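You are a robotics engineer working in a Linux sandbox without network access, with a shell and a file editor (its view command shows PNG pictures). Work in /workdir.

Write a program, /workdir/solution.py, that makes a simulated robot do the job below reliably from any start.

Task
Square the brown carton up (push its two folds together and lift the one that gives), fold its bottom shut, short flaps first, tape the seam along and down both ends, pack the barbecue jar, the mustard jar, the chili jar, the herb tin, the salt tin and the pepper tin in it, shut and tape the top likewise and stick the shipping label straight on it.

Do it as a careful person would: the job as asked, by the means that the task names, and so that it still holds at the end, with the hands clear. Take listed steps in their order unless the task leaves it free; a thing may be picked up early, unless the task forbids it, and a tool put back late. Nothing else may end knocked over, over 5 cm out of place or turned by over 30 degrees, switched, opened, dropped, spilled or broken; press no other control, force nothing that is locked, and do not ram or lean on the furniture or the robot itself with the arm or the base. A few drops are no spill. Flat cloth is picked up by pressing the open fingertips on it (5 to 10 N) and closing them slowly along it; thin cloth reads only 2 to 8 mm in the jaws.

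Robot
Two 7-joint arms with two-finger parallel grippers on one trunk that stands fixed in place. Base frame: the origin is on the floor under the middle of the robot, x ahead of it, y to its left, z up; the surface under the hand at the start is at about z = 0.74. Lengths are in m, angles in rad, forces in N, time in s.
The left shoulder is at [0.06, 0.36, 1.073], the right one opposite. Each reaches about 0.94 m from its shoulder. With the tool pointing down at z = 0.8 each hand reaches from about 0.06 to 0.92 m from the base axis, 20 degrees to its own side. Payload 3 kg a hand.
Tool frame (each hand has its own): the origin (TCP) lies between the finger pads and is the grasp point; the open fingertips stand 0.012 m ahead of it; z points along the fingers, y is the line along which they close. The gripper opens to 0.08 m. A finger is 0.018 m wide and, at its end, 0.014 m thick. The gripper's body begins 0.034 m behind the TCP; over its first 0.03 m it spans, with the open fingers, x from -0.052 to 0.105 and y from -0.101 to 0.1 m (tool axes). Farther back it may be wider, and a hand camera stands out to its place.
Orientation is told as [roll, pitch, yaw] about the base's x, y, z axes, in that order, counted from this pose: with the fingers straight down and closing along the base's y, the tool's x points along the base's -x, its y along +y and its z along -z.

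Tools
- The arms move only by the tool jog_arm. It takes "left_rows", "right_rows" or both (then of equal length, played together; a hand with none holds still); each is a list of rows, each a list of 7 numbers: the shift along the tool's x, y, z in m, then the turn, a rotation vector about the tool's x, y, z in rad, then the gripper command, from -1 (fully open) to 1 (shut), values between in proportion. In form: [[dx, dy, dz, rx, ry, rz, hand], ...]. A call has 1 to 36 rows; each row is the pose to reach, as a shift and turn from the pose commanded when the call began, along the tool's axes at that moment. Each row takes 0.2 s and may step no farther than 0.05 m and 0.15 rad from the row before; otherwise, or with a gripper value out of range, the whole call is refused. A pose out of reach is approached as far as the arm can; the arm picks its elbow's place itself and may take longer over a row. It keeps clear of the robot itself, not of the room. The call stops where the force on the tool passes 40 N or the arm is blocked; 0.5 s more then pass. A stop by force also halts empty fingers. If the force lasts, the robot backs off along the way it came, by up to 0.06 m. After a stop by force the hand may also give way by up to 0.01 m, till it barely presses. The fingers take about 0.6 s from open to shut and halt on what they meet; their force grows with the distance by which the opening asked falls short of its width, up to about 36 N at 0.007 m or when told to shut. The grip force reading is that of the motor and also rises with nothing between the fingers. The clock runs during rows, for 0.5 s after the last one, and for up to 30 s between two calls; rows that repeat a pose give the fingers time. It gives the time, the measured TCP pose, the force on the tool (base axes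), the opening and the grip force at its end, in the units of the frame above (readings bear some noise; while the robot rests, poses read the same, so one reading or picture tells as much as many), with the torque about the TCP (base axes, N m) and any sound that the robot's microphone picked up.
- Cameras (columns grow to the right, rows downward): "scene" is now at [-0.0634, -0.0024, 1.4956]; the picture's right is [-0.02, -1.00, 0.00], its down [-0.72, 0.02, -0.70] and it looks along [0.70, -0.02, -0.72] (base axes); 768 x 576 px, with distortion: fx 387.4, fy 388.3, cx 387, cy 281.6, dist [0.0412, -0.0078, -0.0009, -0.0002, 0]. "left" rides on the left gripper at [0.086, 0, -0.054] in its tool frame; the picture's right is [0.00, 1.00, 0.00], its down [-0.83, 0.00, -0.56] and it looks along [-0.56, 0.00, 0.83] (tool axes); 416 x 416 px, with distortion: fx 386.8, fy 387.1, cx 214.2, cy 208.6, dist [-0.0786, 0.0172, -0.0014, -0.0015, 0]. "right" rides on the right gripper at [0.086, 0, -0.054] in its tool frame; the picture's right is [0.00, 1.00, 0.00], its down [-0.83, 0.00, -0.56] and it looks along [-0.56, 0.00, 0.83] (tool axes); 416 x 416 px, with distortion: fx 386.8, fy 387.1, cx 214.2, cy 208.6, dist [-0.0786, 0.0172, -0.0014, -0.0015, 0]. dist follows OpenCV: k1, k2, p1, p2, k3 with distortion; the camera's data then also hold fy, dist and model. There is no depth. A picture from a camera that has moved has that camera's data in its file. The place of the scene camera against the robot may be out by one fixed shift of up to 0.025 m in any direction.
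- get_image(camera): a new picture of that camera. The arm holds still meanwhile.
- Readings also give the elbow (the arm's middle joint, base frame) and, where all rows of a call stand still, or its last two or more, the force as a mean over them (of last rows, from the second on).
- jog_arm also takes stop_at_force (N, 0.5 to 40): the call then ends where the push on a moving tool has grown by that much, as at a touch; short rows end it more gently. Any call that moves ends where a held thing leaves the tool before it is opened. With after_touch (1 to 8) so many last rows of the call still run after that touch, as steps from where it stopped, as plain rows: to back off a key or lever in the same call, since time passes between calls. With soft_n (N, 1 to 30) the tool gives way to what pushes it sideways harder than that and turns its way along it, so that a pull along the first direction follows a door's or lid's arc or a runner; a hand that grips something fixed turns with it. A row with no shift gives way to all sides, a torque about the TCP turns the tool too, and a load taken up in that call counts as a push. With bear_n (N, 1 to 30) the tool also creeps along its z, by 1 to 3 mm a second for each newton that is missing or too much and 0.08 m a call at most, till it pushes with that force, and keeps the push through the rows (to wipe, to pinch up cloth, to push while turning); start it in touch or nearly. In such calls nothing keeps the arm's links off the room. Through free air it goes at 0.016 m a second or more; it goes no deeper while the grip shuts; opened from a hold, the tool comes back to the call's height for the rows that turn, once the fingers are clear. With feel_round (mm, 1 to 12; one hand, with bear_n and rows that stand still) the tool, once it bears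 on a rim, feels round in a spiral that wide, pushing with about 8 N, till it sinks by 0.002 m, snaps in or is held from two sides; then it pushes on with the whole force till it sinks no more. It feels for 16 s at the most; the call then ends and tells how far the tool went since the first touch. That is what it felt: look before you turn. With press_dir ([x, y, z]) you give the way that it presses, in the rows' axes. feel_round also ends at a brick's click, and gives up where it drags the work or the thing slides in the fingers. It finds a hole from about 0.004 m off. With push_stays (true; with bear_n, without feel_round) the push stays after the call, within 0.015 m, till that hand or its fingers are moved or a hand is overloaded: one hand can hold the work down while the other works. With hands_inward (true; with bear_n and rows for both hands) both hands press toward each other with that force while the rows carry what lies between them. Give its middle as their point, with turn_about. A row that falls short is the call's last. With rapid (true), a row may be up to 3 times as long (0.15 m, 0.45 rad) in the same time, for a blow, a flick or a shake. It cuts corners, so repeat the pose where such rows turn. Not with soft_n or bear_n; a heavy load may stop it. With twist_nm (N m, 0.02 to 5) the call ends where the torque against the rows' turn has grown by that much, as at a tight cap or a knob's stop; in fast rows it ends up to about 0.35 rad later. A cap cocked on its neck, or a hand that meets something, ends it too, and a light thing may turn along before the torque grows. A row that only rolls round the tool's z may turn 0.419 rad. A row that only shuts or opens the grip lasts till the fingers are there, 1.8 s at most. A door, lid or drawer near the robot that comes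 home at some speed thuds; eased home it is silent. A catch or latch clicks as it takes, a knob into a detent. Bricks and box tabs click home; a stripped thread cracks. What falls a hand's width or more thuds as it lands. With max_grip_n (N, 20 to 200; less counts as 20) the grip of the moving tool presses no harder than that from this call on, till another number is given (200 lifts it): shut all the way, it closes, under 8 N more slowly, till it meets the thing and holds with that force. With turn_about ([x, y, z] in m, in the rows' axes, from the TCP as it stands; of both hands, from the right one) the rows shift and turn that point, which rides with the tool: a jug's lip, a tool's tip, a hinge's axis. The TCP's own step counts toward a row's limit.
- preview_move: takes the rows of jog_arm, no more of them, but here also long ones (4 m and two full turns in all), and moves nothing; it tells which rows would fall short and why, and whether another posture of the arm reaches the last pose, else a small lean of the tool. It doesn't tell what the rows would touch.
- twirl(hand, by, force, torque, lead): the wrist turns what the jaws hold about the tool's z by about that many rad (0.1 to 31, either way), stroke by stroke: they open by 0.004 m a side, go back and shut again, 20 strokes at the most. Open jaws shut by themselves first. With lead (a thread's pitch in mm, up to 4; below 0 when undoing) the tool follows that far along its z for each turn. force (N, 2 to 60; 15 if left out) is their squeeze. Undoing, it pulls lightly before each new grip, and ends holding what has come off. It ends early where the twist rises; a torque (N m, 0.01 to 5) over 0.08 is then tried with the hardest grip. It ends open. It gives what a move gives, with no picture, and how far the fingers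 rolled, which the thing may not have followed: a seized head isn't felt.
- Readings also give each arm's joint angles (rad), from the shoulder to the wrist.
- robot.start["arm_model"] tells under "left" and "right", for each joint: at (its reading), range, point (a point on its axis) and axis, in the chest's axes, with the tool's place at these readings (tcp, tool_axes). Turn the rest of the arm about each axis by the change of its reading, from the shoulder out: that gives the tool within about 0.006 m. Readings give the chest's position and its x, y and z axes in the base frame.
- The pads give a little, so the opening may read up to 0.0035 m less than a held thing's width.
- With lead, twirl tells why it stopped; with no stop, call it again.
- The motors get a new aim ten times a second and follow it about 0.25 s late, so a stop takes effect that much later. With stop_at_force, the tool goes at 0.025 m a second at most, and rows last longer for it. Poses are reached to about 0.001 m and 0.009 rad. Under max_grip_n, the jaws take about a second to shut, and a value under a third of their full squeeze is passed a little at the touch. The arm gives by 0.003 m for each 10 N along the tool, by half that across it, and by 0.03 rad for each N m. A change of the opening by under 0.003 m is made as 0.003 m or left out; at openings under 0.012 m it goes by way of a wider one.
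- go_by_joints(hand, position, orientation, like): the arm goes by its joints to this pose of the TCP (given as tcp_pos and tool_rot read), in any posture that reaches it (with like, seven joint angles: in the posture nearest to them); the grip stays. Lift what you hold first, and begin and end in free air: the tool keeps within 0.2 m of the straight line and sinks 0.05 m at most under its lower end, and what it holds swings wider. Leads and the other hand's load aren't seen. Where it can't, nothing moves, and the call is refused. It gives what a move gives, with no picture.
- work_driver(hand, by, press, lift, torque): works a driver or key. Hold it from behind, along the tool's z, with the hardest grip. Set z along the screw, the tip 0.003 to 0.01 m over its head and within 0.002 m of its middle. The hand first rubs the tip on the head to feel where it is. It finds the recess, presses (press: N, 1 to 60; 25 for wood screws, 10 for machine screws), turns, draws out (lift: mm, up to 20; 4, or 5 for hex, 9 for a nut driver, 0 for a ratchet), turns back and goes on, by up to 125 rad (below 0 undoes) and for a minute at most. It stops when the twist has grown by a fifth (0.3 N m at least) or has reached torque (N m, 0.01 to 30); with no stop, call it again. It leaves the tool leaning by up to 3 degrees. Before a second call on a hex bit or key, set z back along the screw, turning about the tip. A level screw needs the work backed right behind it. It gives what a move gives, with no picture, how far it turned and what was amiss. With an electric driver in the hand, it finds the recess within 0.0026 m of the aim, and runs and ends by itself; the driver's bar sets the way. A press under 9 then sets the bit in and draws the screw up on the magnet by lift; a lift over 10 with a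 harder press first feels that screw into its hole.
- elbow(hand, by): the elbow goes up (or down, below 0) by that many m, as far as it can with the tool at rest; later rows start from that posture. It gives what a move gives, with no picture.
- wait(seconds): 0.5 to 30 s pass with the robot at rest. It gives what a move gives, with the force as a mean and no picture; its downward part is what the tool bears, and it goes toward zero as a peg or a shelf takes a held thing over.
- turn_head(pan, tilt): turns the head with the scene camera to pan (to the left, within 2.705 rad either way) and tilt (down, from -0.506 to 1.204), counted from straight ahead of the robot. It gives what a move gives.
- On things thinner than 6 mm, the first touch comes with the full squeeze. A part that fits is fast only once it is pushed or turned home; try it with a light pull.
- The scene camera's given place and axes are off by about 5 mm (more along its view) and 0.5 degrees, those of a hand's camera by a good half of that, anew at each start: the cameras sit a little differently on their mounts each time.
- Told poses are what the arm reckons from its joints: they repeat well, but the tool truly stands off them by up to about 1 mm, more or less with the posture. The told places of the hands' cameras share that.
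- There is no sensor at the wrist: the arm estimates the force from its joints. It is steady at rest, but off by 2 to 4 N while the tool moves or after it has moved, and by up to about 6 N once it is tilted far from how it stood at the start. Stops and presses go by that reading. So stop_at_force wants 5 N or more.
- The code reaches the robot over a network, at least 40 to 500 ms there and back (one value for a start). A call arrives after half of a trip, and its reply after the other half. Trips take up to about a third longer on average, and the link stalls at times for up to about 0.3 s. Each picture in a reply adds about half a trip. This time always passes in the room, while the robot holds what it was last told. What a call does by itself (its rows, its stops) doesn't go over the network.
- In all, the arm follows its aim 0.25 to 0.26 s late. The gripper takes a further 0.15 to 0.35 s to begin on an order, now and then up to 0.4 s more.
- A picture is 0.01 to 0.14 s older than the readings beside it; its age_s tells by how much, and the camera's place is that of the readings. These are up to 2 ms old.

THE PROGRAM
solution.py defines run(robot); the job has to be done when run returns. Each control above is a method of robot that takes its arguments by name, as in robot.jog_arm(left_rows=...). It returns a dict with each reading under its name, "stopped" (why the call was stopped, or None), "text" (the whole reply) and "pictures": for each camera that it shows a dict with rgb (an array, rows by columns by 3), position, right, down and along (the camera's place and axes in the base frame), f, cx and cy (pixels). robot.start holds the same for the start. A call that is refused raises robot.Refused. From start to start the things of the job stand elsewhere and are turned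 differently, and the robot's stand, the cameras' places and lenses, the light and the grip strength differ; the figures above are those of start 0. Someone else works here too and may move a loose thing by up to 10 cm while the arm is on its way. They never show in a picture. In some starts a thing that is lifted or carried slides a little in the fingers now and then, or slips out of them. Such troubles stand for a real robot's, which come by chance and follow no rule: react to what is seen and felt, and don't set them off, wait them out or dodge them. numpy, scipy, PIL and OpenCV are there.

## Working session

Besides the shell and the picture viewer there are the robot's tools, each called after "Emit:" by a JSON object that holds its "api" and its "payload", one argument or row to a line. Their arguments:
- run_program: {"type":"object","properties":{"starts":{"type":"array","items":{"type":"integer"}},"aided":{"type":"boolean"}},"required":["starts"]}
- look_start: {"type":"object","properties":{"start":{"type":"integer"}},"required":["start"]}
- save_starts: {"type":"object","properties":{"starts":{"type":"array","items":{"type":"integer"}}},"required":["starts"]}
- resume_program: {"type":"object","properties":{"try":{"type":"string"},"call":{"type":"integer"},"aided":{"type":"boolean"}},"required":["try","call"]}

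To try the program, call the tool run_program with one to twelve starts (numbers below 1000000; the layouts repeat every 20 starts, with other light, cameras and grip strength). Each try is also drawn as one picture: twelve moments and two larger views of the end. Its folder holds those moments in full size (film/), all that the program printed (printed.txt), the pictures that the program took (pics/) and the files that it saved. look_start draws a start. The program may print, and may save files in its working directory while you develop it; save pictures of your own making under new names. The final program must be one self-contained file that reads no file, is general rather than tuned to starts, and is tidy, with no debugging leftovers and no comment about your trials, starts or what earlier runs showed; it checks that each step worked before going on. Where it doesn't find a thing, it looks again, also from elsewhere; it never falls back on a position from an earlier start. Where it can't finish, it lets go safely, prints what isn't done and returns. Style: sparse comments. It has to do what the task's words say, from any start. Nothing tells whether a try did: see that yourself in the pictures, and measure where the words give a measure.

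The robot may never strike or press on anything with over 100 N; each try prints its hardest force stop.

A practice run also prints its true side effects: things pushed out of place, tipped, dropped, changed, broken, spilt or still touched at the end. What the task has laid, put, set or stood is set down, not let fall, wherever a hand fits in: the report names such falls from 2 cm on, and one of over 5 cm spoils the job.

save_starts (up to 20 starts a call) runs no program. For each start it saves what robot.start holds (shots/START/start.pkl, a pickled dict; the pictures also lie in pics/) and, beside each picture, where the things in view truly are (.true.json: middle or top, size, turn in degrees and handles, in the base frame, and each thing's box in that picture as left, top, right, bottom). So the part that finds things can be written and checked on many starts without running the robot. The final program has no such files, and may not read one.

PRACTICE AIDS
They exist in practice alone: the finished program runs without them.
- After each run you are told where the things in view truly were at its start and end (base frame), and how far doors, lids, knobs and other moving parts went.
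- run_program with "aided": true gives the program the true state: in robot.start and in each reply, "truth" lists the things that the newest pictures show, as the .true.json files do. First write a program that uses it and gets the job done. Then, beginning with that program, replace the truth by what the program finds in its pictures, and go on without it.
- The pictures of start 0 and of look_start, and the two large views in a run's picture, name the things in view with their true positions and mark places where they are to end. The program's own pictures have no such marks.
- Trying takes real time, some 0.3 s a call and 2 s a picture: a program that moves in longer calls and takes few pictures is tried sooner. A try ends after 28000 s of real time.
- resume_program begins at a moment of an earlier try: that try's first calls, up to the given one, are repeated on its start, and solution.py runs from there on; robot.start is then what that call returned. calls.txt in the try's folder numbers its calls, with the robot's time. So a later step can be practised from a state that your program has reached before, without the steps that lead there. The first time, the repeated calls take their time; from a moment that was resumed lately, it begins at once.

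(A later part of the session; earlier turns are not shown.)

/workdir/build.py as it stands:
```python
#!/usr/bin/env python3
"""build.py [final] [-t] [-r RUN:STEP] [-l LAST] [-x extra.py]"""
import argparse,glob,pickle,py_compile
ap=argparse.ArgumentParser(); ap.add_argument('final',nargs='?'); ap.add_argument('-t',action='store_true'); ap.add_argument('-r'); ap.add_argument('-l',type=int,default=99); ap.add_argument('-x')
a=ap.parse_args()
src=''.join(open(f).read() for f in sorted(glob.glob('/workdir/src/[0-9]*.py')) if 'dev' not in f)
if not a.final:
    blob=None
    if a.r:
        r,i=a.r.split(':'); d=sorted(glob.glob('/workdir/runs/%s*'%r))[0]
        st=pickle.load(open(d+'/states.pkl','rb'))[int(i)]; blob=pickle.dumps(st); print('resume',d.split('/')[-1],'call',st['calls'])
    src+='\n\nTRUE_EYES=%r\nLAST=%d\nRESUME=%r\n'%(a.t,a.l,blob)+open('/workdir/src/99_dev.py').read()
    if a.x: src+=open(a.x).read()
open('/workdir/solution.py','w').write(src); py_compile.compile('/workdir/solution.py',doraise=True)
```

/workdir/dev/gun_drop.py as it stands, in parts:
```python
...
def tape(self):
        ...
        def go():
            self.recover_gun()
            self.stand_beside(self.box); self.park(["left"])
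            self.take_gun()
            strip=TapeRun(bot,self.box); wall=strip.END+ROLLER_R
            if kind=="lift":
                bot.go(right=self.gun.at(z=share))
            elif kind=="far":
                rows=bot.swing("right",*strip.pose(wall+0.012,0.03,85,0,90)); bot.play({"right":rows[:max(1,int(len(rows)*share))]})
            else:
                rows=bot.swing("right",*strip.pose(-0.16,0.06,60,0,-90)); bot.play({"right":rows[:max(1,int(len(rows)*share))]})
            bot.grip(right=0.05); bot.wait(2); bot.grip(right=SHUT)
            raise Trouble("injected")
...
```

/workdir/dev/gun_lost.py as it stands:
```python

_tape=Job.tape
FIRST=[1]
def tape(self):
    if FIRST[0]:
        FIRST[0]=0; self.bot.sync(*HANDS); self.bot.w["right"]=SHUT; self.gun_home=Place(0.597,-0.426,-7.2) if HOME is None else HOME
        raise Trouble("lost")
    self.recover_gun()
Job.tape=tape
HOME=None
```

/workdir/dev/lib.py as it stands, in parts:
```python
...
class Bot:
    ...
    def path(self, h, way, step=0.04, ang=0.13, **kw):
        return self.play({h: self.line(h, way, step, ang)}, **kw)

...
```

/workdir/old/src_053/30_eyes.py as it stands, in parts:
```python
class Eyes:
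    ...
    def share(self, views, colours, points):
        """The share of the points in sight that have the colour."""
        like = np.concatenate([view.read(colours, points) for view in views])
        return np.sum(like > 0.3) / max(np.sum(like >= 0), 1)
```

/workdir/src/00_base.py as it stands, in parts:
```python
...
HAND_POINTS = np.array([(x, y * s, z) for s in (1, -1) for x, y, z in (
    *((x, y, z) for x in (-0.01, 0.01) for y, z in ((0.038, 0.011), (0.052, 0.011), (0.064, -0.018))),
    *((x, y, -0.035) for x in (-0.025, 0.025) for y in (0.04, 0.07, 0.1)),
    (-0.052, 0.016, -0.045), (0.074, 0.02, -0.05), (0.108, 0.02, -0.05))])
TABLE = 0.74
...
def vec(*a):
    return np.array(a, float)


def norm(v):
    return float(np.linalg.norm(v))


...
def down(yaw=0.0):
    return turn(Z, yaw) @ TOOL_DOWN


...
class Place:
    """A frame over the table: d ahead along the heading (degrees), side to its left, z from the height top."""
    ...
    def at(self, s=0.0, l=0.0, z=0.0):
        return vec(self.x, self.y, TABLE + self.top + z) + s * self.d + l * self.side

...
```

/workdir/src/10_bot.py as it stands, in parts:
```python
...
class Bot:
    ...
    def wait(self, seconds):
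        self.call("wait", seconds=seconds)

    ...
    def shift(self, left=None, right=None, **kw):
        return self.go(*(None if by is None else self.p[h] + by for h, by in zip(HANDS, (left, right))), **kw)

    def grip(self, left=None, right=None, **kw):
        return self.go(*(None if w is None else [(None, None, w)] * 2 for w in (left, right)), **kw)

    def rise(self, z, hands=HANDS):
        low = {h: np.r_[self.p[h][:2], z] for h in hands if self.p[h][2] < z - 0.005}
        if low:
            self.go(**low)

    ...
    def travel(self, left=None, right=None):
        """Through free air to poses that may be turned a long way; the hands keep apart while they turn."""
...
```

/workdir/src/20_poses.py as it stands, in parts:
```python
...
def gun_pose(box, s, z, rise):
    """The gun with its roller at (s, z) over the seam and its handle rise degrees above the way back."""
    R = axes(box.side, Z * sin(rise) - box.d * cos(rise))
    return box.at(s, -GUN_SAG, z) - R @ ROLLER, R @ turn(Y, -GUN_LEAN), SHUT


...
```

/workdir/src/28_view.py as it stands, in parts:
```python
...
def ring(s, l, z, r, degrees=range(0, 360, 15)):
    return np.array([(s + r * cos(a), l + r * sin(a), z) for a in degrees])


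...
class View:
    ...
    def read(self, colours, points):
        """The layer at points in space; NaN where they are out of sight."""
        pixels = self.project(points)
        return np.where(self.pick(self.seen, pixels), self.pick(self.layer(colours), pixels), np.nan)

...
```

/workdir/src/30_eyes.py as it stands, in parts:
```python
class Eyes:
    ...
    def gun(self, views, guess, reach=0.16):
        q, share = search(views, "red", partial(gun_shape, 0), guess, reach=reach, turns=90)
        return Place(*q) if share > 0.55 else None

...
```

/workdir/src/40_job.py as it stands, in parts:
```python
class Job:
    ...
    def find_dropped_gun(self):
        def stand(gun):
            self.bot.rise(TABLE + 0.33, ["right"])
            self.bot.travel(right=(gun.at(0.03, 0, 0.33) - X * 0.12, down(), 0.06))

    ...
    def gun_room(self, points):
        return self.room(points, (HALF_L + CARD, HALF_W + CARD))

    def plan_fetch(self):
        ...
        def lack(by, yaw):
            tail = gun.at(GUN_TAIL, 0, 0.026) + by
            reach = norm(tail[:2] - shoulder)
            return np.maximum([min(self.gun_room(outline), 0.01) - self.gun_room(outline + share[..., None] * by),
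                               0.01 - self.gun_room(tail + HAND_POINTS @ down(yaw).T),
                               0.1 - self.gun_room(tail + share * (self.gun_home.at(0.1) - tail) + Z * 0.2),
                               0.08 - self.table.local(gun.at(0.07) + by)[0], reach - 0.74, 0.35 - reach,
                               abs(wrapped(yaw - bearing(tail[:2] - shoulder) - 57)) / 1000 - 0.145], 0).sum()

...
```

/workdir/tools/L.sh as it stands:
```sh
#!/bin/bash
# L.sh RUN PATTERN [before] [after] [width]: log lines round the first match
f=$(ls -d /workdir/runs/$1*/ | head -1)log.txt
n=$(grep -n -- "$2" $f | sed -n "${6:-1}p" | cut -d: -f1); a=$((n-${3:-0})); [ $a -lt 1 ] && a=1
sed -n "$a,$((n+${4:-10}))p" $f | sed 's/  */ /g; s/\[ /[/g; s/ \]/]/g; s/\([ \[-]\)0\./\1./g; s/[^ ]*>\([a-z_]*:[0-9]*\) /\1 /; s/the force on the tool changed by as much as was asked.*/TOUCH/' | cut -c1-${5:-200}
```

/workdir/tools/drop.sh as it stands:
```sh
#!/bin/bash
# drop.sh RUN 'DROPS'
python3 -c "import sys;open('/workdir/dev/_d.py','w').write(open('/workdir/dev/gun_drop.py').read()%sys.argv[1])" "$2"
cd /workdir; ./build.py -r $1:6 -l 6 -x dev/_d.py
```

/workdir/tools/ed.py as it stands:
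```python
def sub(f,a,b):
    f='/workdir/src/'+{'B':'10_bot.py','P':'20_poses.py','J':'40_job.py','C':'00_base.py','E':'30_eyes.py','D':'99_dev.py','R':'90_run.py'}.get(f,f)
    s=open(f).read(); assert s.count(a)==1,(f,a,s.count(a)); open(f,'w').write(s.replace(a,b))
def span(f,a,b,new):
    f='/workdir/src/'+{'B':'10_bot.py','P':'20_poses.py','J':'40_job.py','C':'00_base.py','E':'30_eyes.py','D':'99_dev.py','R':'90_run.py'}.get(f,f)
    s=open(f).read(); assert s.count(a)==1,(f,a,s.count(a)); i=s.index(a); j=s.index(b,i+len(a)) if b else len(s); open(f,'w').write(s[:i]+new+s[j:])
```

```bash
cd /workdir && grep -E "#####|see dropped|see box|!!|thud|stopped" runs/079_start41/log.txt | cut -c1-250 | head -70
```

```text
##### drop far 0.4
 212 449.0 attempt:1900>tape:1893>tried:942     | r [ 0.631 -0.249 1.087] F[ 1 0 -2] w0.0499 q[-0.3 0.  0.4 2.  0.4 1.  0.4]  >> heard: thud
!! drop: injected
   see box  [ 0.458  0.044 -0.119] L0.53 S0.86 0.86 err 1 mm -0.1 deg  [44. 42. 90. 90.] | bbf=41.8 bw=91.9 fbf=42.8 lw=88.1 rw=88.1
   see box  [0.458 0.043 0.12 ] S0.86 0.86 err 2 mm 0.1 deg  [43. 43. 90. 90.] | bbf=41.8 bw=91.9 fbf=42.8 lw=88.1 rw=88.1
   see dropped_gun  NONE L0.55 S0.23 0.17   None | {'centre': [0.569, -0.292, 0.769], 'yaw': -32.0, 'tilt': 0, 'call': 234}
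   see dropped_gun  NONE L0.55 S0.34 0.35   None | {'centre': [0.569, -0.292, 0.769], 'yaw': -32.0, 'tilt': 0, 'call': 236}
   see dropped_gun  [  0.531  -0.289 -31.724] L0.91 S0.88 0.54   0 | {'centre': [0.569, -0.292, 0.769], 'yaw': -32.0, 'tilt': 0, 'call': 236}
   see dropped_gun  [  0.529  -0.292 -31.195] L0.98 S0.52 0.63 err 3 mm 0.8 deg  0 | {'centre': [0.569, -0.292, 0.769], 'yaw': -32.0, 'tilt': 0, 'call': 244}
 254 530.0 _gun:1579>recover_gun:1571>hang_gun:1545 | r [ 0.7  -0.407 1.014] F[ 1 0 -2] w0.0220 q[-0.1 0.2 -0.  2.3 -0.5 -0.  0.5]  >> stopped in row 10 (right hand): the force on the tool changed by as much as was asked; the commanded pose now lies 
   see dropped_gun  [ 0.606 -0.398 -6.462] L0.96 S0.49 0.90 err 1 mm 0.5 deg  0 | {'centre': [0.643, -0.383, 0.769], 'yaw': -7.0, 'tilt': 0, 'call': 260}
 286 586.6 >tried:942>tidy_gun:1582>return_gun:1481 | r [ 0.601 -0.395 0.769] F[ 0 -1 -1] w0.0219 q[-0.1 0.5 -0.  2.3 -0.3 -0.  0.3]  >> stopped in row 7 (right hand): the force on the tool changed by as much as was asked; the commanded pose now lies
##### result True ([0.634, -0.417, 0.769], -7.0, 0) box [0.46, 0.044, 0.921]
##### drop far 0.75
 327 655.1 attempt:1900>tape:1893>tried:942     | r [ 0.618 -0.077 1.117] F[1 0 0] w0.0499 q[-0.1 0.1 0.4 2.  1.1 1.  0.8]  >> heard: thud
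!! drop: injected
   see box  [ 0.458  0.043 -0.01 ] S0.89 0.89 err 2 mm -0.0 deg  [43. 42. 90. 90.] | bbf=41.8 bw=91.9 fbf=42.8 lw=88.1 rw=88.1
   see dropped_gun  [   0.78    -0.018 -102.777] L0.48 S0.56 0.66   180 | {'centre': [0.639, -0.382, 0.769], 'yaw': -7.0, 'tilt': 0, 'call': 321}
   see dropped_gun  [   0.779   -0.021 -103.185] L0.76 S0.38 0.50 err 4 mm 1.8 deg  180 | {'centre': [0.756, -0.046, 0.767], 'yaw': -105.0, 'tilt': 176, 'call': 344}
 348 692.8 er_gun:1569>drag_gun:1520>touch_gun:1516 | r [ 0.765 -0.088 0.811] F[ 0 -2 0] w0.0097 q[ 0.2 1.  0.2 1.2 -0.2 0.9 0.5]  >> stopped in row 5 (right hand): the force on the tool changed by as much as was asked; the commanded pose now lies on
   see dropped_gun  [   0.692   -0.106 -103.515] L0.76 S0.49 0.48 err 4 mm 1.5 deg  180 | {'centre': [0.669, -0.13, 0.767], 'yaw': -105.0, 'tilt': 176, 'call': 354}
 358 711.3 er_gun:1569>drag_gun:1520>touch_gun:1516 | r [ 0.677 -0.173 0.811] F[-1 -2 2] w0.0097 q[ 0.1 0.7 0.2 1.8 -0.2 0.7 0.4]  >> stopped in row 5 (right hand): the force on the tool changed by as much as was asked; the commanded pose now lies on
   see dropped_gun  [   0.691   -0.129 -102.753] L0.76 S0.37 0.51 err 5 mm 2.2 deg BAD 180 | {'centre': [0.667, -0.152, 0.767], 'yaw': -105.0, 'tilt': 176, 'call': 364}
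 374 749.6 _gun:1579>recover_gun:1571>hang_gun:1545 | r [ 0.701 -0.408 1.01 ] F[ 1 -1 -4] w0.0220 q[-0.  0.2 -0.1 2.3 -0.3 -0.1 0.3]  >> stopped in row 11 (right hand): the force on the tool changed by as much as was asked; the commanded pose now lie
   see dropped_gun  [ 0.597 -0.4   -5.022] L0.97 S0.56 0.91 err 1 mm 1.0 deg  0 | {'centre': [0.634, -0.384, 0.769], 'yaw': -6.0, 'tilt': 0, 'call': 380}
##### result True ([0.635, -0.418, 0.769], -7.0, 0) box [0.447, 0.049, 0.921]
##### drop near 0.5
 447 872.7 attempt:1900>tape:1893>tried:942     | r [ 0.415 -0.172 1.11 ] F[ 0 0 -2] w0.0499 q[ 0. -0.7 0.3 2.8 1.2 0.9 0.1]  >> heard: thud
!! drop: injected
   see box  [  0.424   0.193 -21.43 ] L0.42 S0.79 0.79 err 2 mm -0.4 deg  [41. 44. 90. 90.] | bbf=44 bw=92.1 fbf=42.6 lw=87.9 rw=87.9
   see box  [  0.424   0.191 -20.954] S0.81 0.81 err 2 mm 0.0 deg  [43. 45. 90. 90.] | bbf=44 bw=92.1 fbf=42.6 lw=87.9 rw=87.9
   see dropped_gun  [ 0.402 -0.144 63.62 ] L0.80 S0.51 0.55 err 1 mm -0.4 deg  180 | {'centre': [0.432, -0.12, 0.767], 'yaw': 64.0, 'tilt': 174, 'call': 465}
 469 911.6 er_gun:1569>drag_gun:1520>touch_gun:1516 | r [ 0.431 -0.082 0.811] F[-1 2 2] w0.0097 q[ 0.4 0.3 0.2 2.5 -0.2 0.3 0.8]  >> stopped in row 5 (right hand): the force on the tool changed by as much as was asked; the commanded pose now lies on 
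 471 915.2 _gun:1579>recover_gun:1569>drag_gun:1521 | r [ 0.465 -0.081 0.81 ] F[-1 -3 2] w0.0097 q[ 0.4 0.3 0.2 2.4 -0.2 0.4 0.7]  >> stopped in row 5 (right hand): the force on the tool passed its limit at 40 N (the readings are from after the stop)
!! tidy: a move fell short (stopped in row 5 (right hand): the force on the tool passed its limit at 40 N (the readings are from after the stop); the commanded pose is now the measured one)
   see box  [  0.424   0.191 -20.963] S0.81 0.81 err 2 mm 0.0 deg  [43. 45. 90. 90.] | bbf=44 bw=92.1 fbf=42.6 lw=87.9 rw=87.9
   see dropped_gun  [ 0.432 -0.146 62.457] L0.99 S0.50 0.41 err 0 mm -1.5 deg  180 | {'centre': [0.462, -0.122, 0.767], 'yaw': 64.0, 'tilt': 176, 'call': 484}
 488 945.8 er_gun:1569>drag_gun:1520>touch_gun:1516 | r [ 0.465 -0.085 0.811] F[-1 0 1] w0.0097 q[ 0.3 0.4 0.3 2.4 -0.2 0.4 0.8]  >> stopped in row 5 (right hand): the force on the tool changed by as much as was asked; the commanded pose now lies on 
 490 948.9 _gun:1579>recover_gun:1569>drag_gun:1521 | r [ 0.476 -0.086 0.81 ] F[0 0 1] w0.0096 q[ 0.3 0.4 0.3 2.4 -0.2 0.4 0.8]  >> stopped in row 3 (right hand): the force on the tool passed its limit at 40 N (the readings are from after the stop); 
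!! tidy: a move fell short (stopped in row 3 (right hand): the force on the tool passed its limit at 40 N (the readings are from after the stop); the commanded pose is now the measured one)
   see box  [  0.424   0.191 -21.008] S0.80 0.80 err 2 mm -0.0 deg  [43. 45. 90. 90.] | bbf=44 bw=92.1 fbf=42.6 lw=87.9 rw=87.9
   see dropped_gun  [ 0.44  -0.15  62.923] L0.90 S0.40 0.46 err 1 mm -1.1 deg  180 | {'centre': [0.471, -0.125, 0.767], 'yaw': 64.0, 'tilt': 176, 'call': 503}
 515 1002.1 _gun:1579>recover_gun:1571>hang_gun:1545 | r [ 0.702 -0.407 1.016] F[ 1 0 -3] w0.0220 q[-0.1 0.2 -0.  2.3 -0.3 -0. -2.8]  >> stopped in row 10 (right hand): the force on the tool changed by as much as was asked; the commanded pose now lie
   see dropped_gun  [ 0.605 -0.397 -5.463] L0.96 S0.57 0.90 err 1 mm 0.5 deg  0 | {'centre': [0.642, -0.382, 0.769], 'yaw': -6.0, 'tilt': 0, 'call': 522}
 548 1064.5 >tried:942>tidy_gun:1582>return_gun:1481 | r [ 0.602 -0.397 0.769] F[ 0 0 -3] w0.0219 q[-0.1 0.5 -0.  2.3 -0.3 -0.  0.3]  >> stopped in row 7 (right hand): the force on the tool changed by as much as was asked; the commanded pose now lies
##### result True ([0.634, -0.419, 0.769], -6.0, 0) box [0.426, 0.192, 0.921]
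!! END tape the bottom
```

View /workdir/runs/079_start41/film.png

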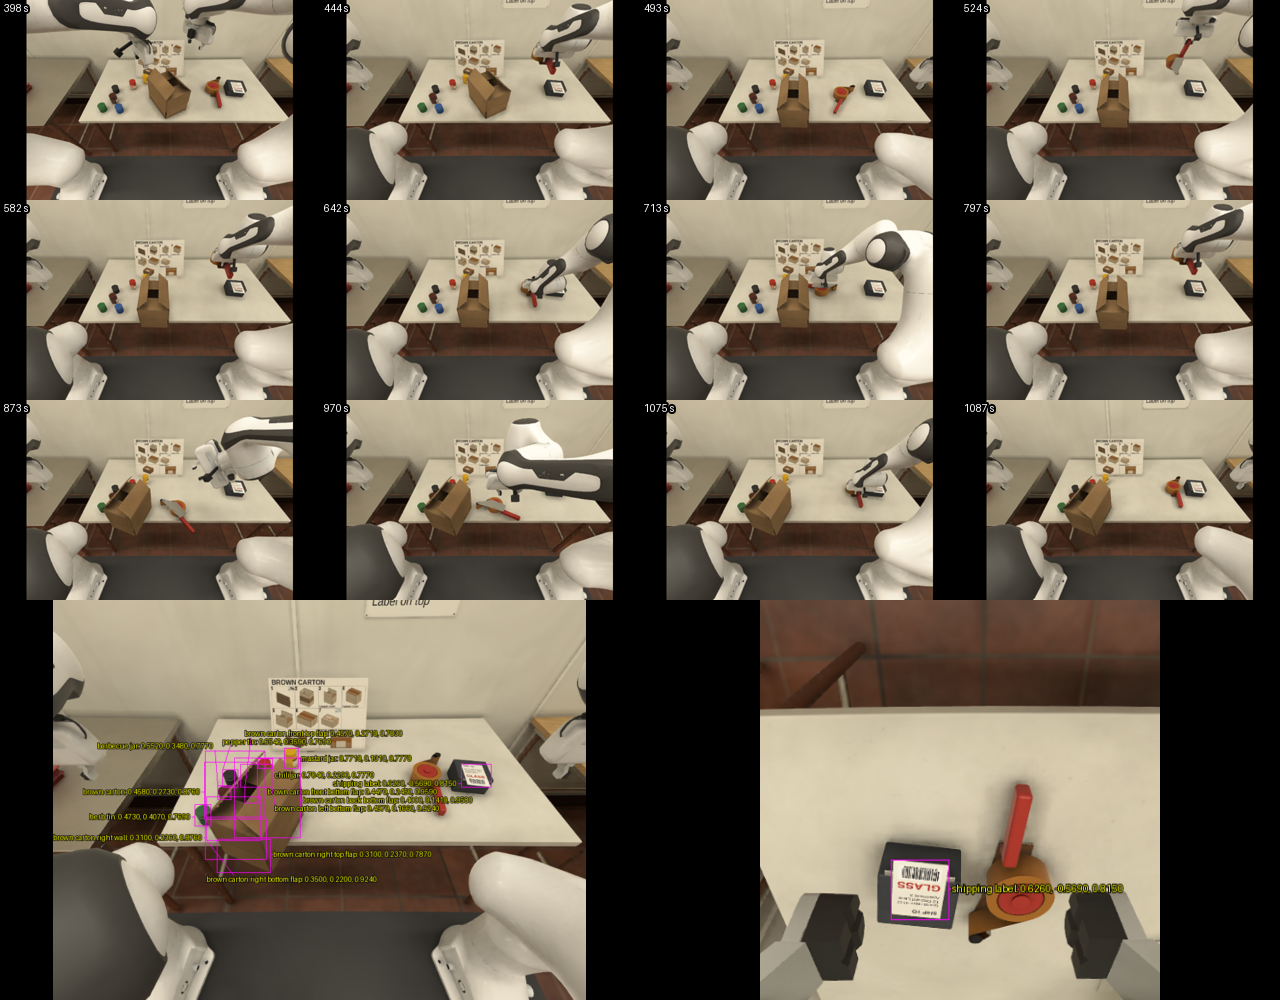

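```bash
cd /workdir && sed -i 's/    self.recover_gun()/    self.recover_gun(); self.tidy_gun(); self.reseat()/' dev/gun_lost.py && ./build.py -r 075_start41:6 -l 6 -x dev/gun_lost.py; tools/L.sh 079_start41 'touch_gun.*0.431' 1 3 200 1
```

```text
resume 075_start41 call 184
 467 907.6 touch_gun:1514 | r [.432 -.083 1.041] F[0 0 -1] w0.0096 q[.4 -.2 .2 2.4 .1 1. .6]
 468 909.7 touch_gun:1515 | r [.431 -.082 .822] F[0 -1 1] w0.0096 q[.4 .3 .2 2.5 -.1 .4 .7]
 469 911.6 touch_gun:1516 | r [.431 -.082 .811] F[-1 2 2] w0.0097 q[.4 .3 .2 2.5 -.2 .3 .8] >> stopped in row 5 (right hand): TOUCH
 470 913.3 touch_gun:1517 | r [.432 -.082 .81] F[-1 1 13] w0.0096 q[.4 .3 .2 2.5 -.2 .3 .8]
 471 915.2 drag_gun:1521 | r [.465 -.081 .81] F[-1 -3 2] w0.0097 q[.4 .3 .2 2.4 -.2 .4 .7] >> stopped in row 5 (right hand): the force on the tool passed its limit at 40 N (the readings are from after
```

Emit:
{"api": "resume_program", "payload": {
  "try": "078_start41",
  "call": 256,
  "aided": true
}}

```text
start 41: the program ran to its end; ended at 683 s after 87 calls; force stops 0; side effects: none; picture: runs/080_start41/film.png
truly, at the start (base frame, m): brown carton middle [0.57, 0.038, 0.742], turned -84.0 degrees; barbecue jar middle [0.436, 0.185, 0.777], turned 87.0 degrees; brown carton inside top [0.525, 0.034, 0.828], turned -84.0 degrees; mustard jar middle [0.772, 0.131, 0.777], turned 60.0 degrees; chili jar middle [0.611, 0.214, 0.777], turned -107.0 degrees; herb tin middle [0.473, 0.407, 0.769], turned 137.0 degrees; salt tin middle [0.515, 0.24, 0.769], turned 163.0 degrees; pepper tin middle [0.654, 0.359, 0.769], turned 146.0 degrees; shipping label middle [0.626, -0.569, 0.815], turned -99.0 degrees; brown carton back bottom flap middle [0.493,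 -0.14, 0.752], turned to 0.0 degrees (shut 90.0, open 0.0); brown carton right bottom flap middle [0.5, -0.174, 0.745], turned to -0.0 degrees (shut 90.0, open 0.0); brown carton back wall middle [0.586, -0.131, 0.752], turned to 178.0 degrees (shut 90.0, open 0.0); brown carton back top flap middle [0.679, -0.122, 0.752], turned to 0.0 degrees (shut 90.0, open 0.0); brown carton front bottom flap middle [0.476, 0.029, 0.742], turned to 0.0 degrees (shut 90.0, open 0.0); brown carton left bottom flap middle [0.477, 0.065, 0.749], turned to 0.0 degrees (shut 90.0, open 0.0); brown carton left wall middle [0.566, 0.073, 0.749], turned to 2.0 degrees (shut 90.0, open 0.0)
truly, at the end (base frame, m): brown carton middle [0.503, 0.031, 0.876], turned -151.0 degrees; barbecue jar middle [0.552, 0.348, 0.777], turned 91.0 degrees; mustard jar middle [0.772, 0.131, 0.777], turned 60.0 degrees; chili jar middle [0.704, 0.229, 0.777], turned -103.0 degrees; herb tin middle [0.473, 0.407, 0.769], turned 137.0 degrees; salt tin middle [0.464, 0.289, 0.769], turned 167.0 degrees; pepper tin middle [0.654, 0.359, 0.769], turned 146.0 degrees; shipping label middle [0.626, -0.569, 0.815], turned -99.0 degrees; brown carton front bottom flap middle [0.517, 0.006, 0.959], turned to 42.8 degrees (shut 90.0, open 0.0); brown carton back bottom flap middle [0.569, -0.097, 0.959], turned to 41.9 degrees (shut 90.0, open 0.0); brown carton back wall middle [0.583, -0.123, 0.876], turned to 91.5 degrees (shut 90.0, open 0.0); brown carton left bottom flap middle [0.612, -0.007, 0.925], turned to 88.2 degrees (shut 90.0, open 0.0); brown carton right bottom flap middle [0.475, -0.084, 0.925], turned to 88.2 degrees (shut 90.0, open 0.0); brown carton right wall middle [0.437, -0.104, 0.876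], turned to 88.5 degrees (shut 90.0, open 0.0); brown carton left wall middle [0.65, 0.013, 0.876], turned to 88.5 degrees (shut 90.0, open 0.0); brown carton front top flap middle [0.503, 0.032, 0.783], turned to -1.0 degrees (shut 90.0, open 0.0)
truly, parts that move: brown carton back bottom flap turns from 90 (shut) to 0 (open) degrees: 0 at the start, 0 to 42.4 on the way, 41.9 at the end; brown carton right bottom flap turns from 90 (shut) to 0 (open) degrees: -0 at the start, -0 to 88.6 on the way, 88.2 at the end; brown carton back wall turns from 90 (shut) to 0 (open) degrees: 178 at the start, 91.5 to 178 on the way, 91.5 at the end; brown carton back top flap turns from 90 (shut) to 0 (open) degrees: 0 at the start, 0 to 1.5 on the way, 0.3 at the end; brown carton front bottom flap turns from 90 (shut) to 0 (open) degrees: 0 at the start, 0 to 43.3 on the way, 42.8 at the end; brown carton left bottom flap turns from 90 (shut) to 0 (open) degrees: 0 at the start, 0 to 88.6 on the way, 88.2 at the end; brown carton left wall turns from 90 (shut) to 0 (open) degrees: 2 at the start, 2 to 88.5 on the way, 88.5 at the end; brown carton right wall turns from 90 (shut) to 0 (open) degrees: 88 at the start, 88 to 88.5 on the way, 88.5 at the end
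tape the bottom: lost
END tape the bottom
```

```bash
cd /workdir && grep -E "#####|see dropped|see box|see gun|!!|thud|tip_gun" runs/080_start41/log.txt | cut -c1-220 | head -30
```

```text
!! tape the bottom: lost
   see box  [ 0.502 -0.008 13.376] L0.74 S0.85 0.85 err 1 mm 0.4 deg  [44. 43. 90. 90.] | bbf=42.1 bw=92 fbf=43 lw=88 rw=88
   see box  [ 0.501 -0.008 13.233] S0.87 0.87 err 2 mm 0.2 deg  [44. 43. 90. 90.] | bbf=42.1 bw=92 fbf=43 lw=88 rw=88
   see dropped_gun  NONE L0.56 S0.19 0.27   None | {'centre': [0.563, -0.239, 0.769], 'yaw': -6.0, 'tilt': 0, 'call': 204}
   see dropped_gun  NONE L0.52 S0.35 0.38   None | {'centre': [0.563, -0.239, 0.769], 'yaw': -6.0, 'tilt': 0, 'call': 204}
   see dropped_gun  [ 0.525 -0.253 -6.764] L0.98 S0.72 0.55   0 | {'centre': [0.563, -0.239, 0.769], 'yaw': -6.0, 'tilt': 0, 'call': 204}
   see dropped_gun  [ 0.526 -0.254 -5.756] L0.96 S0.55 0.92 err 1 mm 0.2 deg  0 | {'centre': [0.563, -0.239, 0.769], 'yaw': -6.0, 'tilt': 0, 'call': 214}
   see dropped_gun  [ 0.607 -0.395 -6.868] L0.96 S0.49 0.90 err 2 mm 0.1 deg  0 | {'centre': [0.644, -0.381, 0.769], 'yaw': -7.0, 'tilt': 0, 'call': 230}
   see gun  [ 0.607 -0.395 -6.746] S0.98 0.98 err 2 mm 0.3 deg 
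   see gun  [ 0.607 -0.395 -6.752] S0.98 0.98 err 2 mm 0.2 deg 
   see gun  [ 0.596 -0.427 -6.582] S0.99 0.99 err 1 mm 0.4 deg 
   see box  [ 0.544 -0.046 28.716] S0.82 0.82 err 1 mm -0.3 deg  [43. 42. 90. 90.] | bbf=41.9 fbf=42.8 lbf=88.2 rbf=88.2
!! END tape the bottom
```

```bash
cd /workdir && python3 - <<'E'
import sys; sys.path.insert(0,'tools')
from ed import *
sub('J','''            self.bot.rise(TABLE + 0.33, ["right"])
            self.bot.travel(right=(gun.at(0.03, 0, 0.33) - X * 0.12, down(), 0.06))''','''            self.bot.rise(TABLE + 0.36, ["right"])
            self.bot.travel(right=(vec(max(gun.x - 0.17, 0.34), gun.y, TABLE + 0.36), down(), 0.06))''')
s=open('dev/gun_drop.py').read()
s=s.replace('''            elif kind=="far":''','''            elif kind=="stand":
                P=Place(*share); bot.travel(right=gun_pose(P,0,0.25,40)); bot.go(right=gun_pose(P,0,0.016,40),step=0.015); bot.grip(right=0.06); bot.shift(right=Z*0.03-P.side*0.05)
            elif kind=="far":''')
open('dev/gun_drop.py','w').write(s)
E
tools/drop.sh 075_start41 '[("stand",(0.72,-0.32,0)),("far",0.55),("far",0.9),("stand",(0.7,-0.25,25)),("near",0.3)]'
```

```text
resume 075_start41 call 184
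```

Emit:
{"api": "resume_program", "payload": {
  "try": "076_start41",
  "call": 184,
  "aided": true
}}

```text
start 41: the program ran to its end; ended at 822 s after 238 calls; force stops 0; side effects: none; picture: runs/081_start41/film.png
truly, at the start (base frame, m): brown carton middle [0.57, 0.038, 0.742], turned -84.0 degrees; barbecue jar middle [0.436, 0.185, 0.777], turned 87.0 degrees; brown carton inside top [0.525, 0.034, 0.828], turned -84.0 degrees; mustard jar middle [0.772, 0.131, 0.777], turned 60.0 degrees; chili jar middle [0.611, 0.214, 0.777], turned -107.0 degrees; herb tin middle [0.473, 0.407, 0.769], turned 137.0 degrees; salt tin middle [0.515, 0.24, 0.769], turned 163.0 degrees; pepper tin middle [0.654, 0.359, 0.769], turned 146.0 degrees; shipping label middle [0.626, -0.569, 0.815], turned -99.0 degrees; brown carton back bottom flap middle [0.493, -0.14, 0.752], turned to 0.0 degrees (shut 90.0, open 0.0); brown carton right bottom flap middle [0.5, -0.174, 0.745], turned to -0.0 degrees (shut 90.0, open 0.0); brown carton back wall middle [0.586, -0.131, 0.752], turned to 178.0 degrees (shut 90.0, open 0.0); brown carton back top flap middle [0.679, -0.122, 0.752], turned to 0.0 degrees (shut 90.0, open 0.0); brown carton front bottom flap middle [0.476, 0.029, 0.742], turned to 0.0 degrees (shut 90.0, open 0.0); brown carton left bottom flap middle [0.477, 0.065, 0.749], turned to 0.0 degrees (shut 90.0, open 0.0); brown carton left wall middle [0.566, 0.073, 0.749], turned to 2.0 degrees (shut 90.0, open 0.0)
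truly, at the end (base frame, m): brown carton middle [0.436, 0.103, 0.876], turned -129.0 degrees; barbecue jar middle [0.552, 0.348, 0.777], turned 91.0 degrees; mustard jar middle [0.772, 0.131, 0.777], turned 60.0 degrees; chili jar middle [0.704, 0.229, 0.777], turned -103.0 degrees; herb tin middle [0.473, 0.407, 0.769], turned 137.0 degrees; salt tin middle [0.464, 0.289, 0.769], turned 167.0 degrees; pepper tin middle [0.654, 0.359, 0.769], turned 146.0 degrees; shipping label middle [0.626, -0.569, 0.815], turned -99.0 degrees
truly, parts that move: brown carton back bottom flap turns from 90 (shut) to 0 (open) degrees: 0 at the start, 0 to 88.5 on the way, 42.3 at the end; brown carton right bottom flap turns from 90 (shut) to 0 (open) degrees: -0 at the start, -0 to 89.7 on the way, 86.6 at the end; brown carton back wall turns from 90 (shut) to 0 (open) degrees: 178 at the start, 90 to 178 on the way, 90.1 at the end; brown carton back top flap turns from 90 (shut) to 0 (open) degrees: 0 at the start, -0.6 to 1.5 on the way, 0.4 at the end; brown carton front bottom flap turns from 90 (shut) to 0 (open) degrees: 0 at the start, 0 to 43.3 on the way, 42.2 at the end; brown carton left bottom flap turns from 90 (shut) to 0 (open) degrees: 0 at the start, 0 to 88.6 on the way, 86.6 at the end; brown carton left wall turns from 90 (shut) to 0 (open) degrees: 2 at the start, 2 to 89.9 on the way, 89.9 at the end; brown carton right wall turns from 90 (shut) to 0 (open) degrees: 88 at the start, 88 to 90 on the way, 89.9 at the end
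drop: injected
drop: injected
tidy: a move fell short (stopped in row 2 (right hand): the arm was blocked (forearm on something outside); the commanded pose is now the measured one
tidy: a move fell short (stopped in row 2 (right hand): the arm was blocked (forearm on something outside); the commanded pose is now the measured one
tidy: a move fell short (stopped in row 2 (right hand): the arm was blocked (forearm on something outside); the commanded pose is now the measured one
tidy: a move fell short (stopped in row 2 (right hand): the arm was blocked (forearm on something outside); the commanded pose is now the measured one
FAILED in tape the bottom Trouble('stop')
```

```bash
cd /workdir && grep -E "#####|see dropped|see box|!!|thud|tip_gun|blocked" runs/081_start41/log.txt | cut -c1-220 | head -24; tools/L.sh 081_start41 blocked 8 0 170 1
```

```text
##### drop stand (0.72, -0.32, 0)
!! drop: injected
##### result True ([0.636, -0.416, 0.769], -7.0, 0) box [0.544, -0.043, 0.921]
##### drop far 0.55
 305 607.7 attempt:1902>tape:1895>tried:942     | r [ 0.644 -0.191 1.097] F[-1 -1 0] w0.0499 q[-0.2 0.2 0.4 1.9 0.6 1.2 0.6]  >> heard: thud
!! drop: injected
   see box  [ 0.504  0.041 53.311] L0.70 S0.72 0.72 err 2 mm 0.3 deg  [43. 43. 90. 90.] | bbf=42.3 bw=91.9 fbf=42.8 lw=88.1 rw=88.1
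   see box  [ 0.505  0.04  53.2  ] L0.78 S0.75 0.75 err 3 mm 0.2 deg  [43. 44. 90. 90.] | bbf=42.3 bw=91.9 fbf=42.8 lw=88.1 rw=88.1
   see dropped_gun  [  0.705  -0.052 -34.023] L0.69 S0.43 0.68   180 | {'centre': [0.64, -0.382, 0.769], 'yaw': -7.0, 'tilt': 0, 'call': 299}
   see dropped_gun  NONE L0.60 S0.31 0.34   None | {'centre': [0.64, -0.382, 0.769], 'yaw': -7.0, 'tilt': 0, 'call': 299}
   see dropped_gun  [  0.726  -0.065 -34.397] L0.68 S0.53 0.42   180 | {'centre': [0.64, -0.382, 0.769], 'yaw': -7.0, 'tilt': 0, 'call': 299}
   see dropped_gun  [  0.708  -0.053 -35.348] L0.71 S0.38 0.42   180 | {'centre': [0.64, -0.382, 0.769], 'yaw': -7.0, 'tilt': 0, 'call': 299}
   see dropped_gun  [  0.702  -0.193 -36.114] L0.93 S0.56 0.56   180 | {'centre': [0.64, -0.382, 0.769], 'yaw': -7.0, 'tilt': 0, 'call': 299}
 352 692.3 _gun:1579>recover_gun:1571>hang_gun:1537 | r [ 0.624 -0.129 0.775] F[ 0 -3 1] w0.0498 q[ 0.2 0.7 0.2 2. -0.2 0.5 -2. ]  >> the right forearm leant on something, up to 44 N  >> hardest press of base, trunk or a
!! tidy: a move fell short (stopped in row 2 (right hand): the arm was blocked (forearm on something outside); the commanded pose is now the measured one)
   see box  [ 0.505  0.041 52.273] S0.87 0.87 err 0 mm 0.3 deg  [43. 43. 90. 90.] | bbf=42.2 fbf=42.3 lbf=86.7 rbf=86.7
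   see dropped_gun  [  0.702  -0.193 -36.062] L0.92 S0.61 0.56   180 | {'centre': [0.64, -0.382, 0.769], 'yaw': -7.0, 'tilt': 0, 'call': 299}
 372 730.7 _gun:1579>recover_gun:1571>hang_gun:1537 | r [ 0.625 -0.13  0.787] F[ 1 -2 -2] w0.0498 q[ 0.2 0.6 0.2 2. -0.2 0.5 -2. ]  >> the right forearm leant on something, up to 43 N  >> hardest press of base, trunk or 
!! tidy: a move fell short (stopped in row 2 (right hand): the arm was blocked (forearm on something outside); the commanded pose is now the measured one)
   see box  [ 0.503  0.043 51.677] S0.86 0.86 err 0 mm -0.3 deg  [43. 43. 90. 90.] | bbf=42.3 fbf=42.3 lbf=86.6 rbf=86.6
   see dropped_gun  [  0.702  -0.193 -36.092] L0.94 S0.61 0.55   180 | {'centre': [0.64, -0.382, 0.769], 'yaw': -7.0, 'tilt': 0, 'call': 299}
 392 768.8 _gun:1579>recover_gun:1571>hang_gun:1537 | r [ 0.627 -0.131 0.787] F[-1 -1 0] w0.0498 q[ 0.2 0.6 0.2 2. -0.2 0.5 -2. ]  >> the right forearm leant on something, up to 43 N  >> hardest press of base, trunk or a
!! tidy: a move fell short (stopped in row 2 (right hand): the arm was blocked (forearm on something outside); the commanded pose is now the measured one)
   see box  [ 0.504  0.046 51.331] S0.86 0.86 err 0 mm 0.3 deg  [43. 43. 90. 90.] | bbf=42.3 fbf=42.2 lbf=86.6 rbf=86.6
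 344 676.0 seek:988 | r [.764 -.246 1.093] F[0 -1 0] w0.0102 q[-.1 .6 .3 1.2 -.2 1.4 .3]
 345 678.2 seek:988 | r [.536 -.204 1.093] F[-1 -1 0] w0.0598 q[-.1 -.2 .4 2.2 .1 1.1 .3]
 346 679.3 seek:988 | r [.538 -.203 1.1] F[-1 -1 0] w0.0598 q[-.1 -.2 .4 2.2 .1 1.1 .3]
 see dropped_gun [.702 -.193 -36.114] L0.93 S0.56 .56 180 | {'centre': [.64, -.382, .769], 'yaw': -7.0, 'tilt': 0, 'call': 299}
 348 685.0 hang_gun:1535 | r [.619 -.132 1.01] F[0 -2 1] w0.0498 q[-.1 .3 .5 1.9 -.2 1. -2.]
 349 686.6 hang_gun:1535 | r [.62 -.133 1.01] F[0 -1 0] w0.0498 q[.2 .2 .2 1.9 -.1 1. -2.1]
 350 687.7 hang_gun:1535 | r [.62 -.132 1.01] F[0 -1 0] w0.0498 q[.2 .2 .2 1.9 -.1 1. -2.1]
 351 689.8 hang_gun:1536 | r [.619 -.132 .8] F[-1 0 1] w0.0498 q[.2 .6 .2 2. -.2 .6 -2.]
 352 692.3 hang_gun:1537 | r [.624 -.129 .775] F[0 -3 1] w0.0498 q[.2 .7 .2 2. -.2 .5 -2.] >> the right forearm leant on something, up to 44 N >> hardest press of base, t
```

View /workdir/runs/081_start41/film.png

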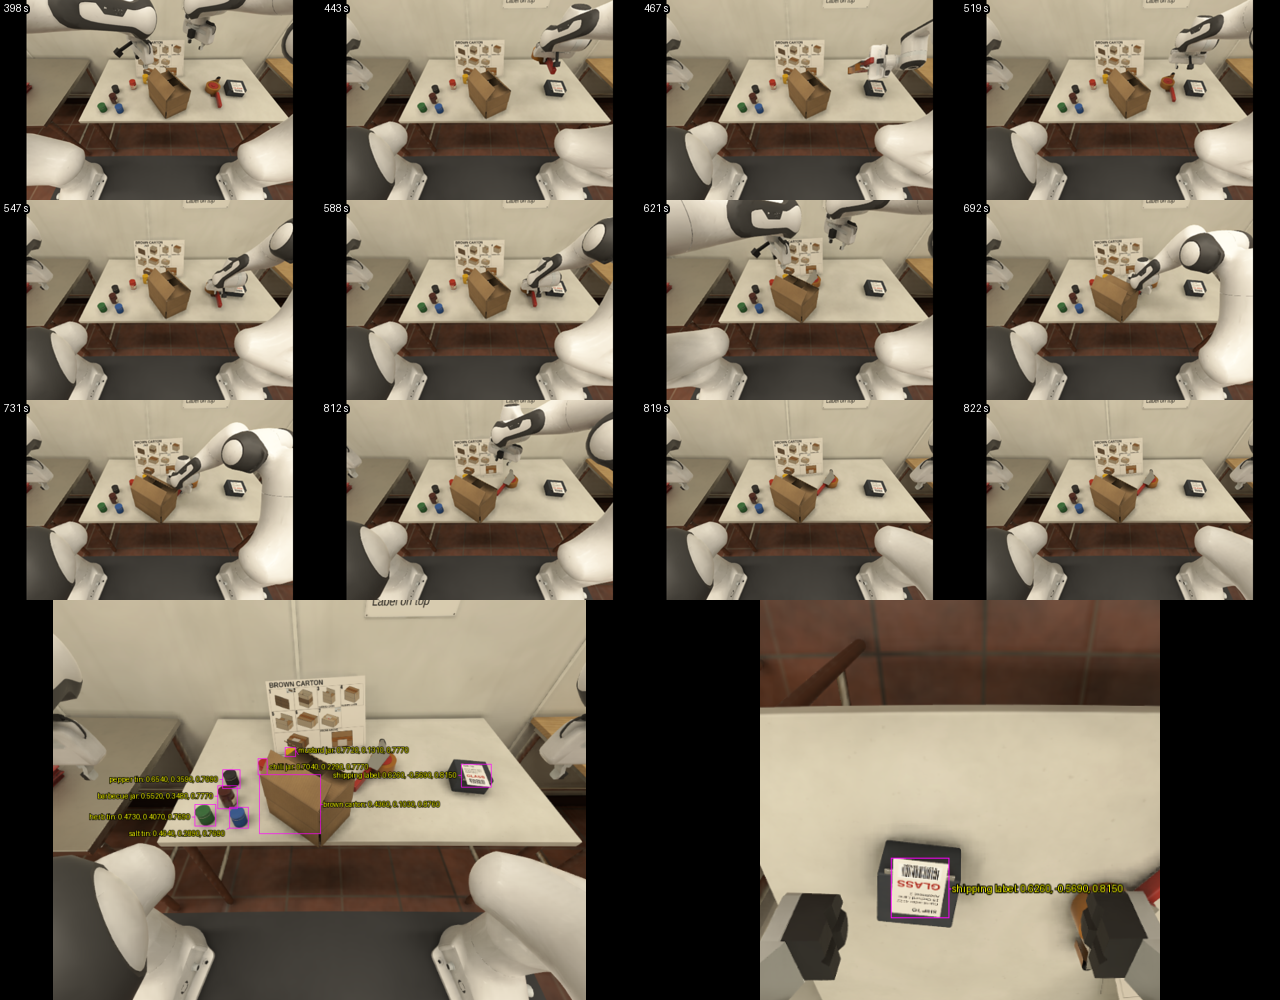

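```bash
cd /workdir && tools/L.sh 081_start41 '!! drop' 7 5 150 1; python3 - <<'E'
import sys; sys.path.insert(0,'tools')
from ed import *
sub('J','''            reach = norm(tail[:2] - shoulder)
            return np.maximum([min(self.gun_room(outline), 0.01) - self.gun_room(outline + share[..., None] * by),
                               0.01 - self.gun_room(tail + HAND_POINTS @ down(yaw).T),
''','''            reach = norm(tail[:2] - shoulder)
            wrist = ring(*(tail[:2] + (shoulder - tail[:2]) * 0.07 / reach), TABLE + 0.22, 0.13)
            return np.maximum([min(self.gun_room(outline), 0.01) - self.gun_room(outline + share[..., None] * by),
                               0.01 - self.gun_room(np.vstack([tail + HAND_POINTS @ down(yaw).T, wrist])),
''')
s=open('dev/gun_drop.py').read()
s=s.replace('bot.shift(right=Z*0.03-P.side*0.05)','bot.wait(1); bot.shift(right=-P.side*0.07); bot.shift(right=Z*0.1)')
open('dev/gun_drop.py','w').write(s)
E
```

```text
 212 448.0 tried:942 | r [.609 -.326 1.129] F[0 1 -6] w0.0219 q[-.5 .1 .2 2.1 1.4 1.5 .]
 213 452.0 tried:942 | r [.609 -.326 .894] F[1 2 -5] w0.0219 q[-.5 .5 .2 2.1 1.3 1.4 -.4]
 214 453.7 tried:942 | r [.609 -.326 .894] F[0 1 -2] w0.0601 q[-.5 .5 .2 2.1 1.3 1.4 -.4]
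 215 455.0 tried:942 | r [.609 -.376 .925] F[2 1 -4] w0.0600 q[-.5 .5 .2 2.1 1.3 1.5 -.3]
 216 456.6 tried:942 | r [.609 -.376 .924] F[2 1 -5] w0.0503 q[-.5 .5 .2 2.1 1.3 1.5 -.3]
 217 459.5 tried:942 | l [.3 .5 1.13] F[-2 -1 1] w0.0795 q[-.8 -.9 .2 2.7 .2 1.4 -.7] | r [.609 -.376 .924] F[1 1 -5] w0.0503 q[-.5 .5 .2 2.1 1.3 1.5 
 218 461.7 tried:942 | r [.609 -.376 .924] F[1 2 -1] w0.0174 q[-.5 .5 .2 2.1 1.3 1.5 -.3]
!! drop: injected
 219 463.0 let_go:971 | l [.3 .5 1.13] F[-2 -1 1] w0.0795 q[-.8 -.9 .2 2.7 .2 1.4 -.7]
 220 464.4 let_go:972 | l [.299 .5 1.19] F[0 0 -2] w0.0795 q[-.8 -.9 .2 2.5 .1 1.5 -.7]
 221 465.9 lift_gun:1473 | r [.608 -.376 1.03] F[0 2 -6] w0.0172 q[-.6 .3 .2 2.1 1.3 1.6 -.1]
 222 467.2 park:983 | l [.3 .5 1.129] F[0 0 0] w0.0795 q[-.8 -.9 .2 2.7 .2 1.4 -.7]
 223 468.3 park:983 | l [.3 .5 1.131] F[-1 -2 -1] w0.0795 q[-.8 -.9 .2 2.7 .1 1.4 -.7]
```

```bash
cd /workdir && tools/drop.sh 075_start41 '[("stand",(0.72,-0.32,0)),("far",0.55),("far",0.9),("stand",(0.7,-0.25,25)),("near",0.3)]'
```

```text
resume 075_start41 call 184
```

Emit:
{"api": "resume_program", "payload": {
  "try": "076_start41",
  "call": 184,
  "aided": true
}}

```text
start 41: the program ran to its end; ended at 980 s after 341 calls; force stops 0; side effects: none; picture: runs/082_start41/film.png
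truly, at the start (base frame, m): brown carton middle [0.57, 0.038, 0.742], turned -84.0 degrees; barbecue jar middle [0.436, 0.185, 0.777], turned 87.0 degrees; brown carton inside top [0.525, 0.034, 0.828], turned -84.0 degrees; mustard jar middle [0.772, 0.131, 0.777], turned 60.0 degrees; chili jar middle [0.611, 0.214, 0.777], turned -107.0 degrees; herb tin middle [0.473, 0.407, 0.769], turned 137.0 degrees; salt tin middle [0.515, 0.24, 0.769], turned 163.0 degrees; pepper tin middle [0.654, 0.359, 0.769], turned 146.0 degrees; shipping label middle [0.626, -0.569, 0.815], turned -99.0 degrees; brown carton back bottom flap middle [0.493, -0.14, 0.752], turned to 0.0 degrees (shut 90.0, open 0.0); brown carton right bottom flap middle [0.5, -0.174, 0.745], turned to -0.0 degrees (shut 90.0, open 0.0); brown carton back wall middle [0.586, -0.131, 0.752], turned to 178.0 degrees (shut 90.0, open 0.0); brown carton back top flap middle [0.679, -0.122, 0.752], turned to 0.0 degrees (shut 90.0, open 0.0); brown carton front bottom flap middle [0.476, 0.029, 0.742], turned to 0.0 degrees (shut 90.0, open 0.0); brown carton left bottom flap middle [0.477, 0.065, 0.749], turned to 0.0 degrees (shut 90.0, open 0.0); brown carton left wall middle [0.566, 0.073, 0.749], turned to 2.0 degrees (shut 90.0, open 0.0)
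truly, at the end (base frame, m): brown carton middle [0.489, 0.051, 0.876], turned -149.0 degrees; barbecue jar middle [0.552, 0.348, 0.777], turned 91.0 degrees; mustard jar middle [0.772, 0.131, 0.777], turned 60.0 degrees; chili jar middle [0.704, 0.229, 0.777], turned -103.0 degrees; herb tin middle [0.473, 0.407, 0.769], turned 137.0 degrees; salt tin middle [0.464, 0.289, 0.769], turned 167.0 degrees; pepper tin middle [0.654, 0.359, 0.769], turned 146.0 degrees; shipping label middle [0.626, -0.569, 0.815], turned -99.0 degrees
truly, parts that move: brown carton back bottom flap turns from 90 (shut) to 0 (open) degrees: 0 at the start, 0 to 42.4 on the way, 42.4 at the end; brown carton right bottom flap turns from 90 (shut) to 0 (open) degrees: -0 at the start, -0 to 88.6 on the way, 88.6 at the end; brown carton back wall turns from 90 (shut) to 0 (open) degrees: 178 at the start, 92 to 178 on the way, 92 at the end; brown carton back top flap turns from 90 (shut) to 0 (open) degrees: 0 at the start, -0.7 to 1.5 on the way, -0.7 at the end; brown carton front bottom flap turns from 90 (shut) to 0 (open) degrees: 0 at the start, 0 to 43.3 on the way, 43 at the end; brown carton left bottom flap turns from 90 (shut) to 0 (open) degrees: 0 at the start, 0 to 88.6 on the way, 88.6 at the end; brown carton left wall turns from 90 (shut) to 0 (open) degrees: 2 at the start, 2 to 88 on the way, 88 at the end; brown carton right wall turns from 90 (shut) to 0 (open) degrees: 88 at the start, 88 to 88 on the way, 88 at the end
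drop: a move fell short (stopped in row 4 (right hand): the held thing left the tool; the commanded pose is now the measured one)
drop: injected
tidy: can't find the tape gun
tidy: can't find the tape gun
tidy: can't find the tape gun
tidy: can't find the tape gun
FAILED in tape the bottom Trouble('stop')
```

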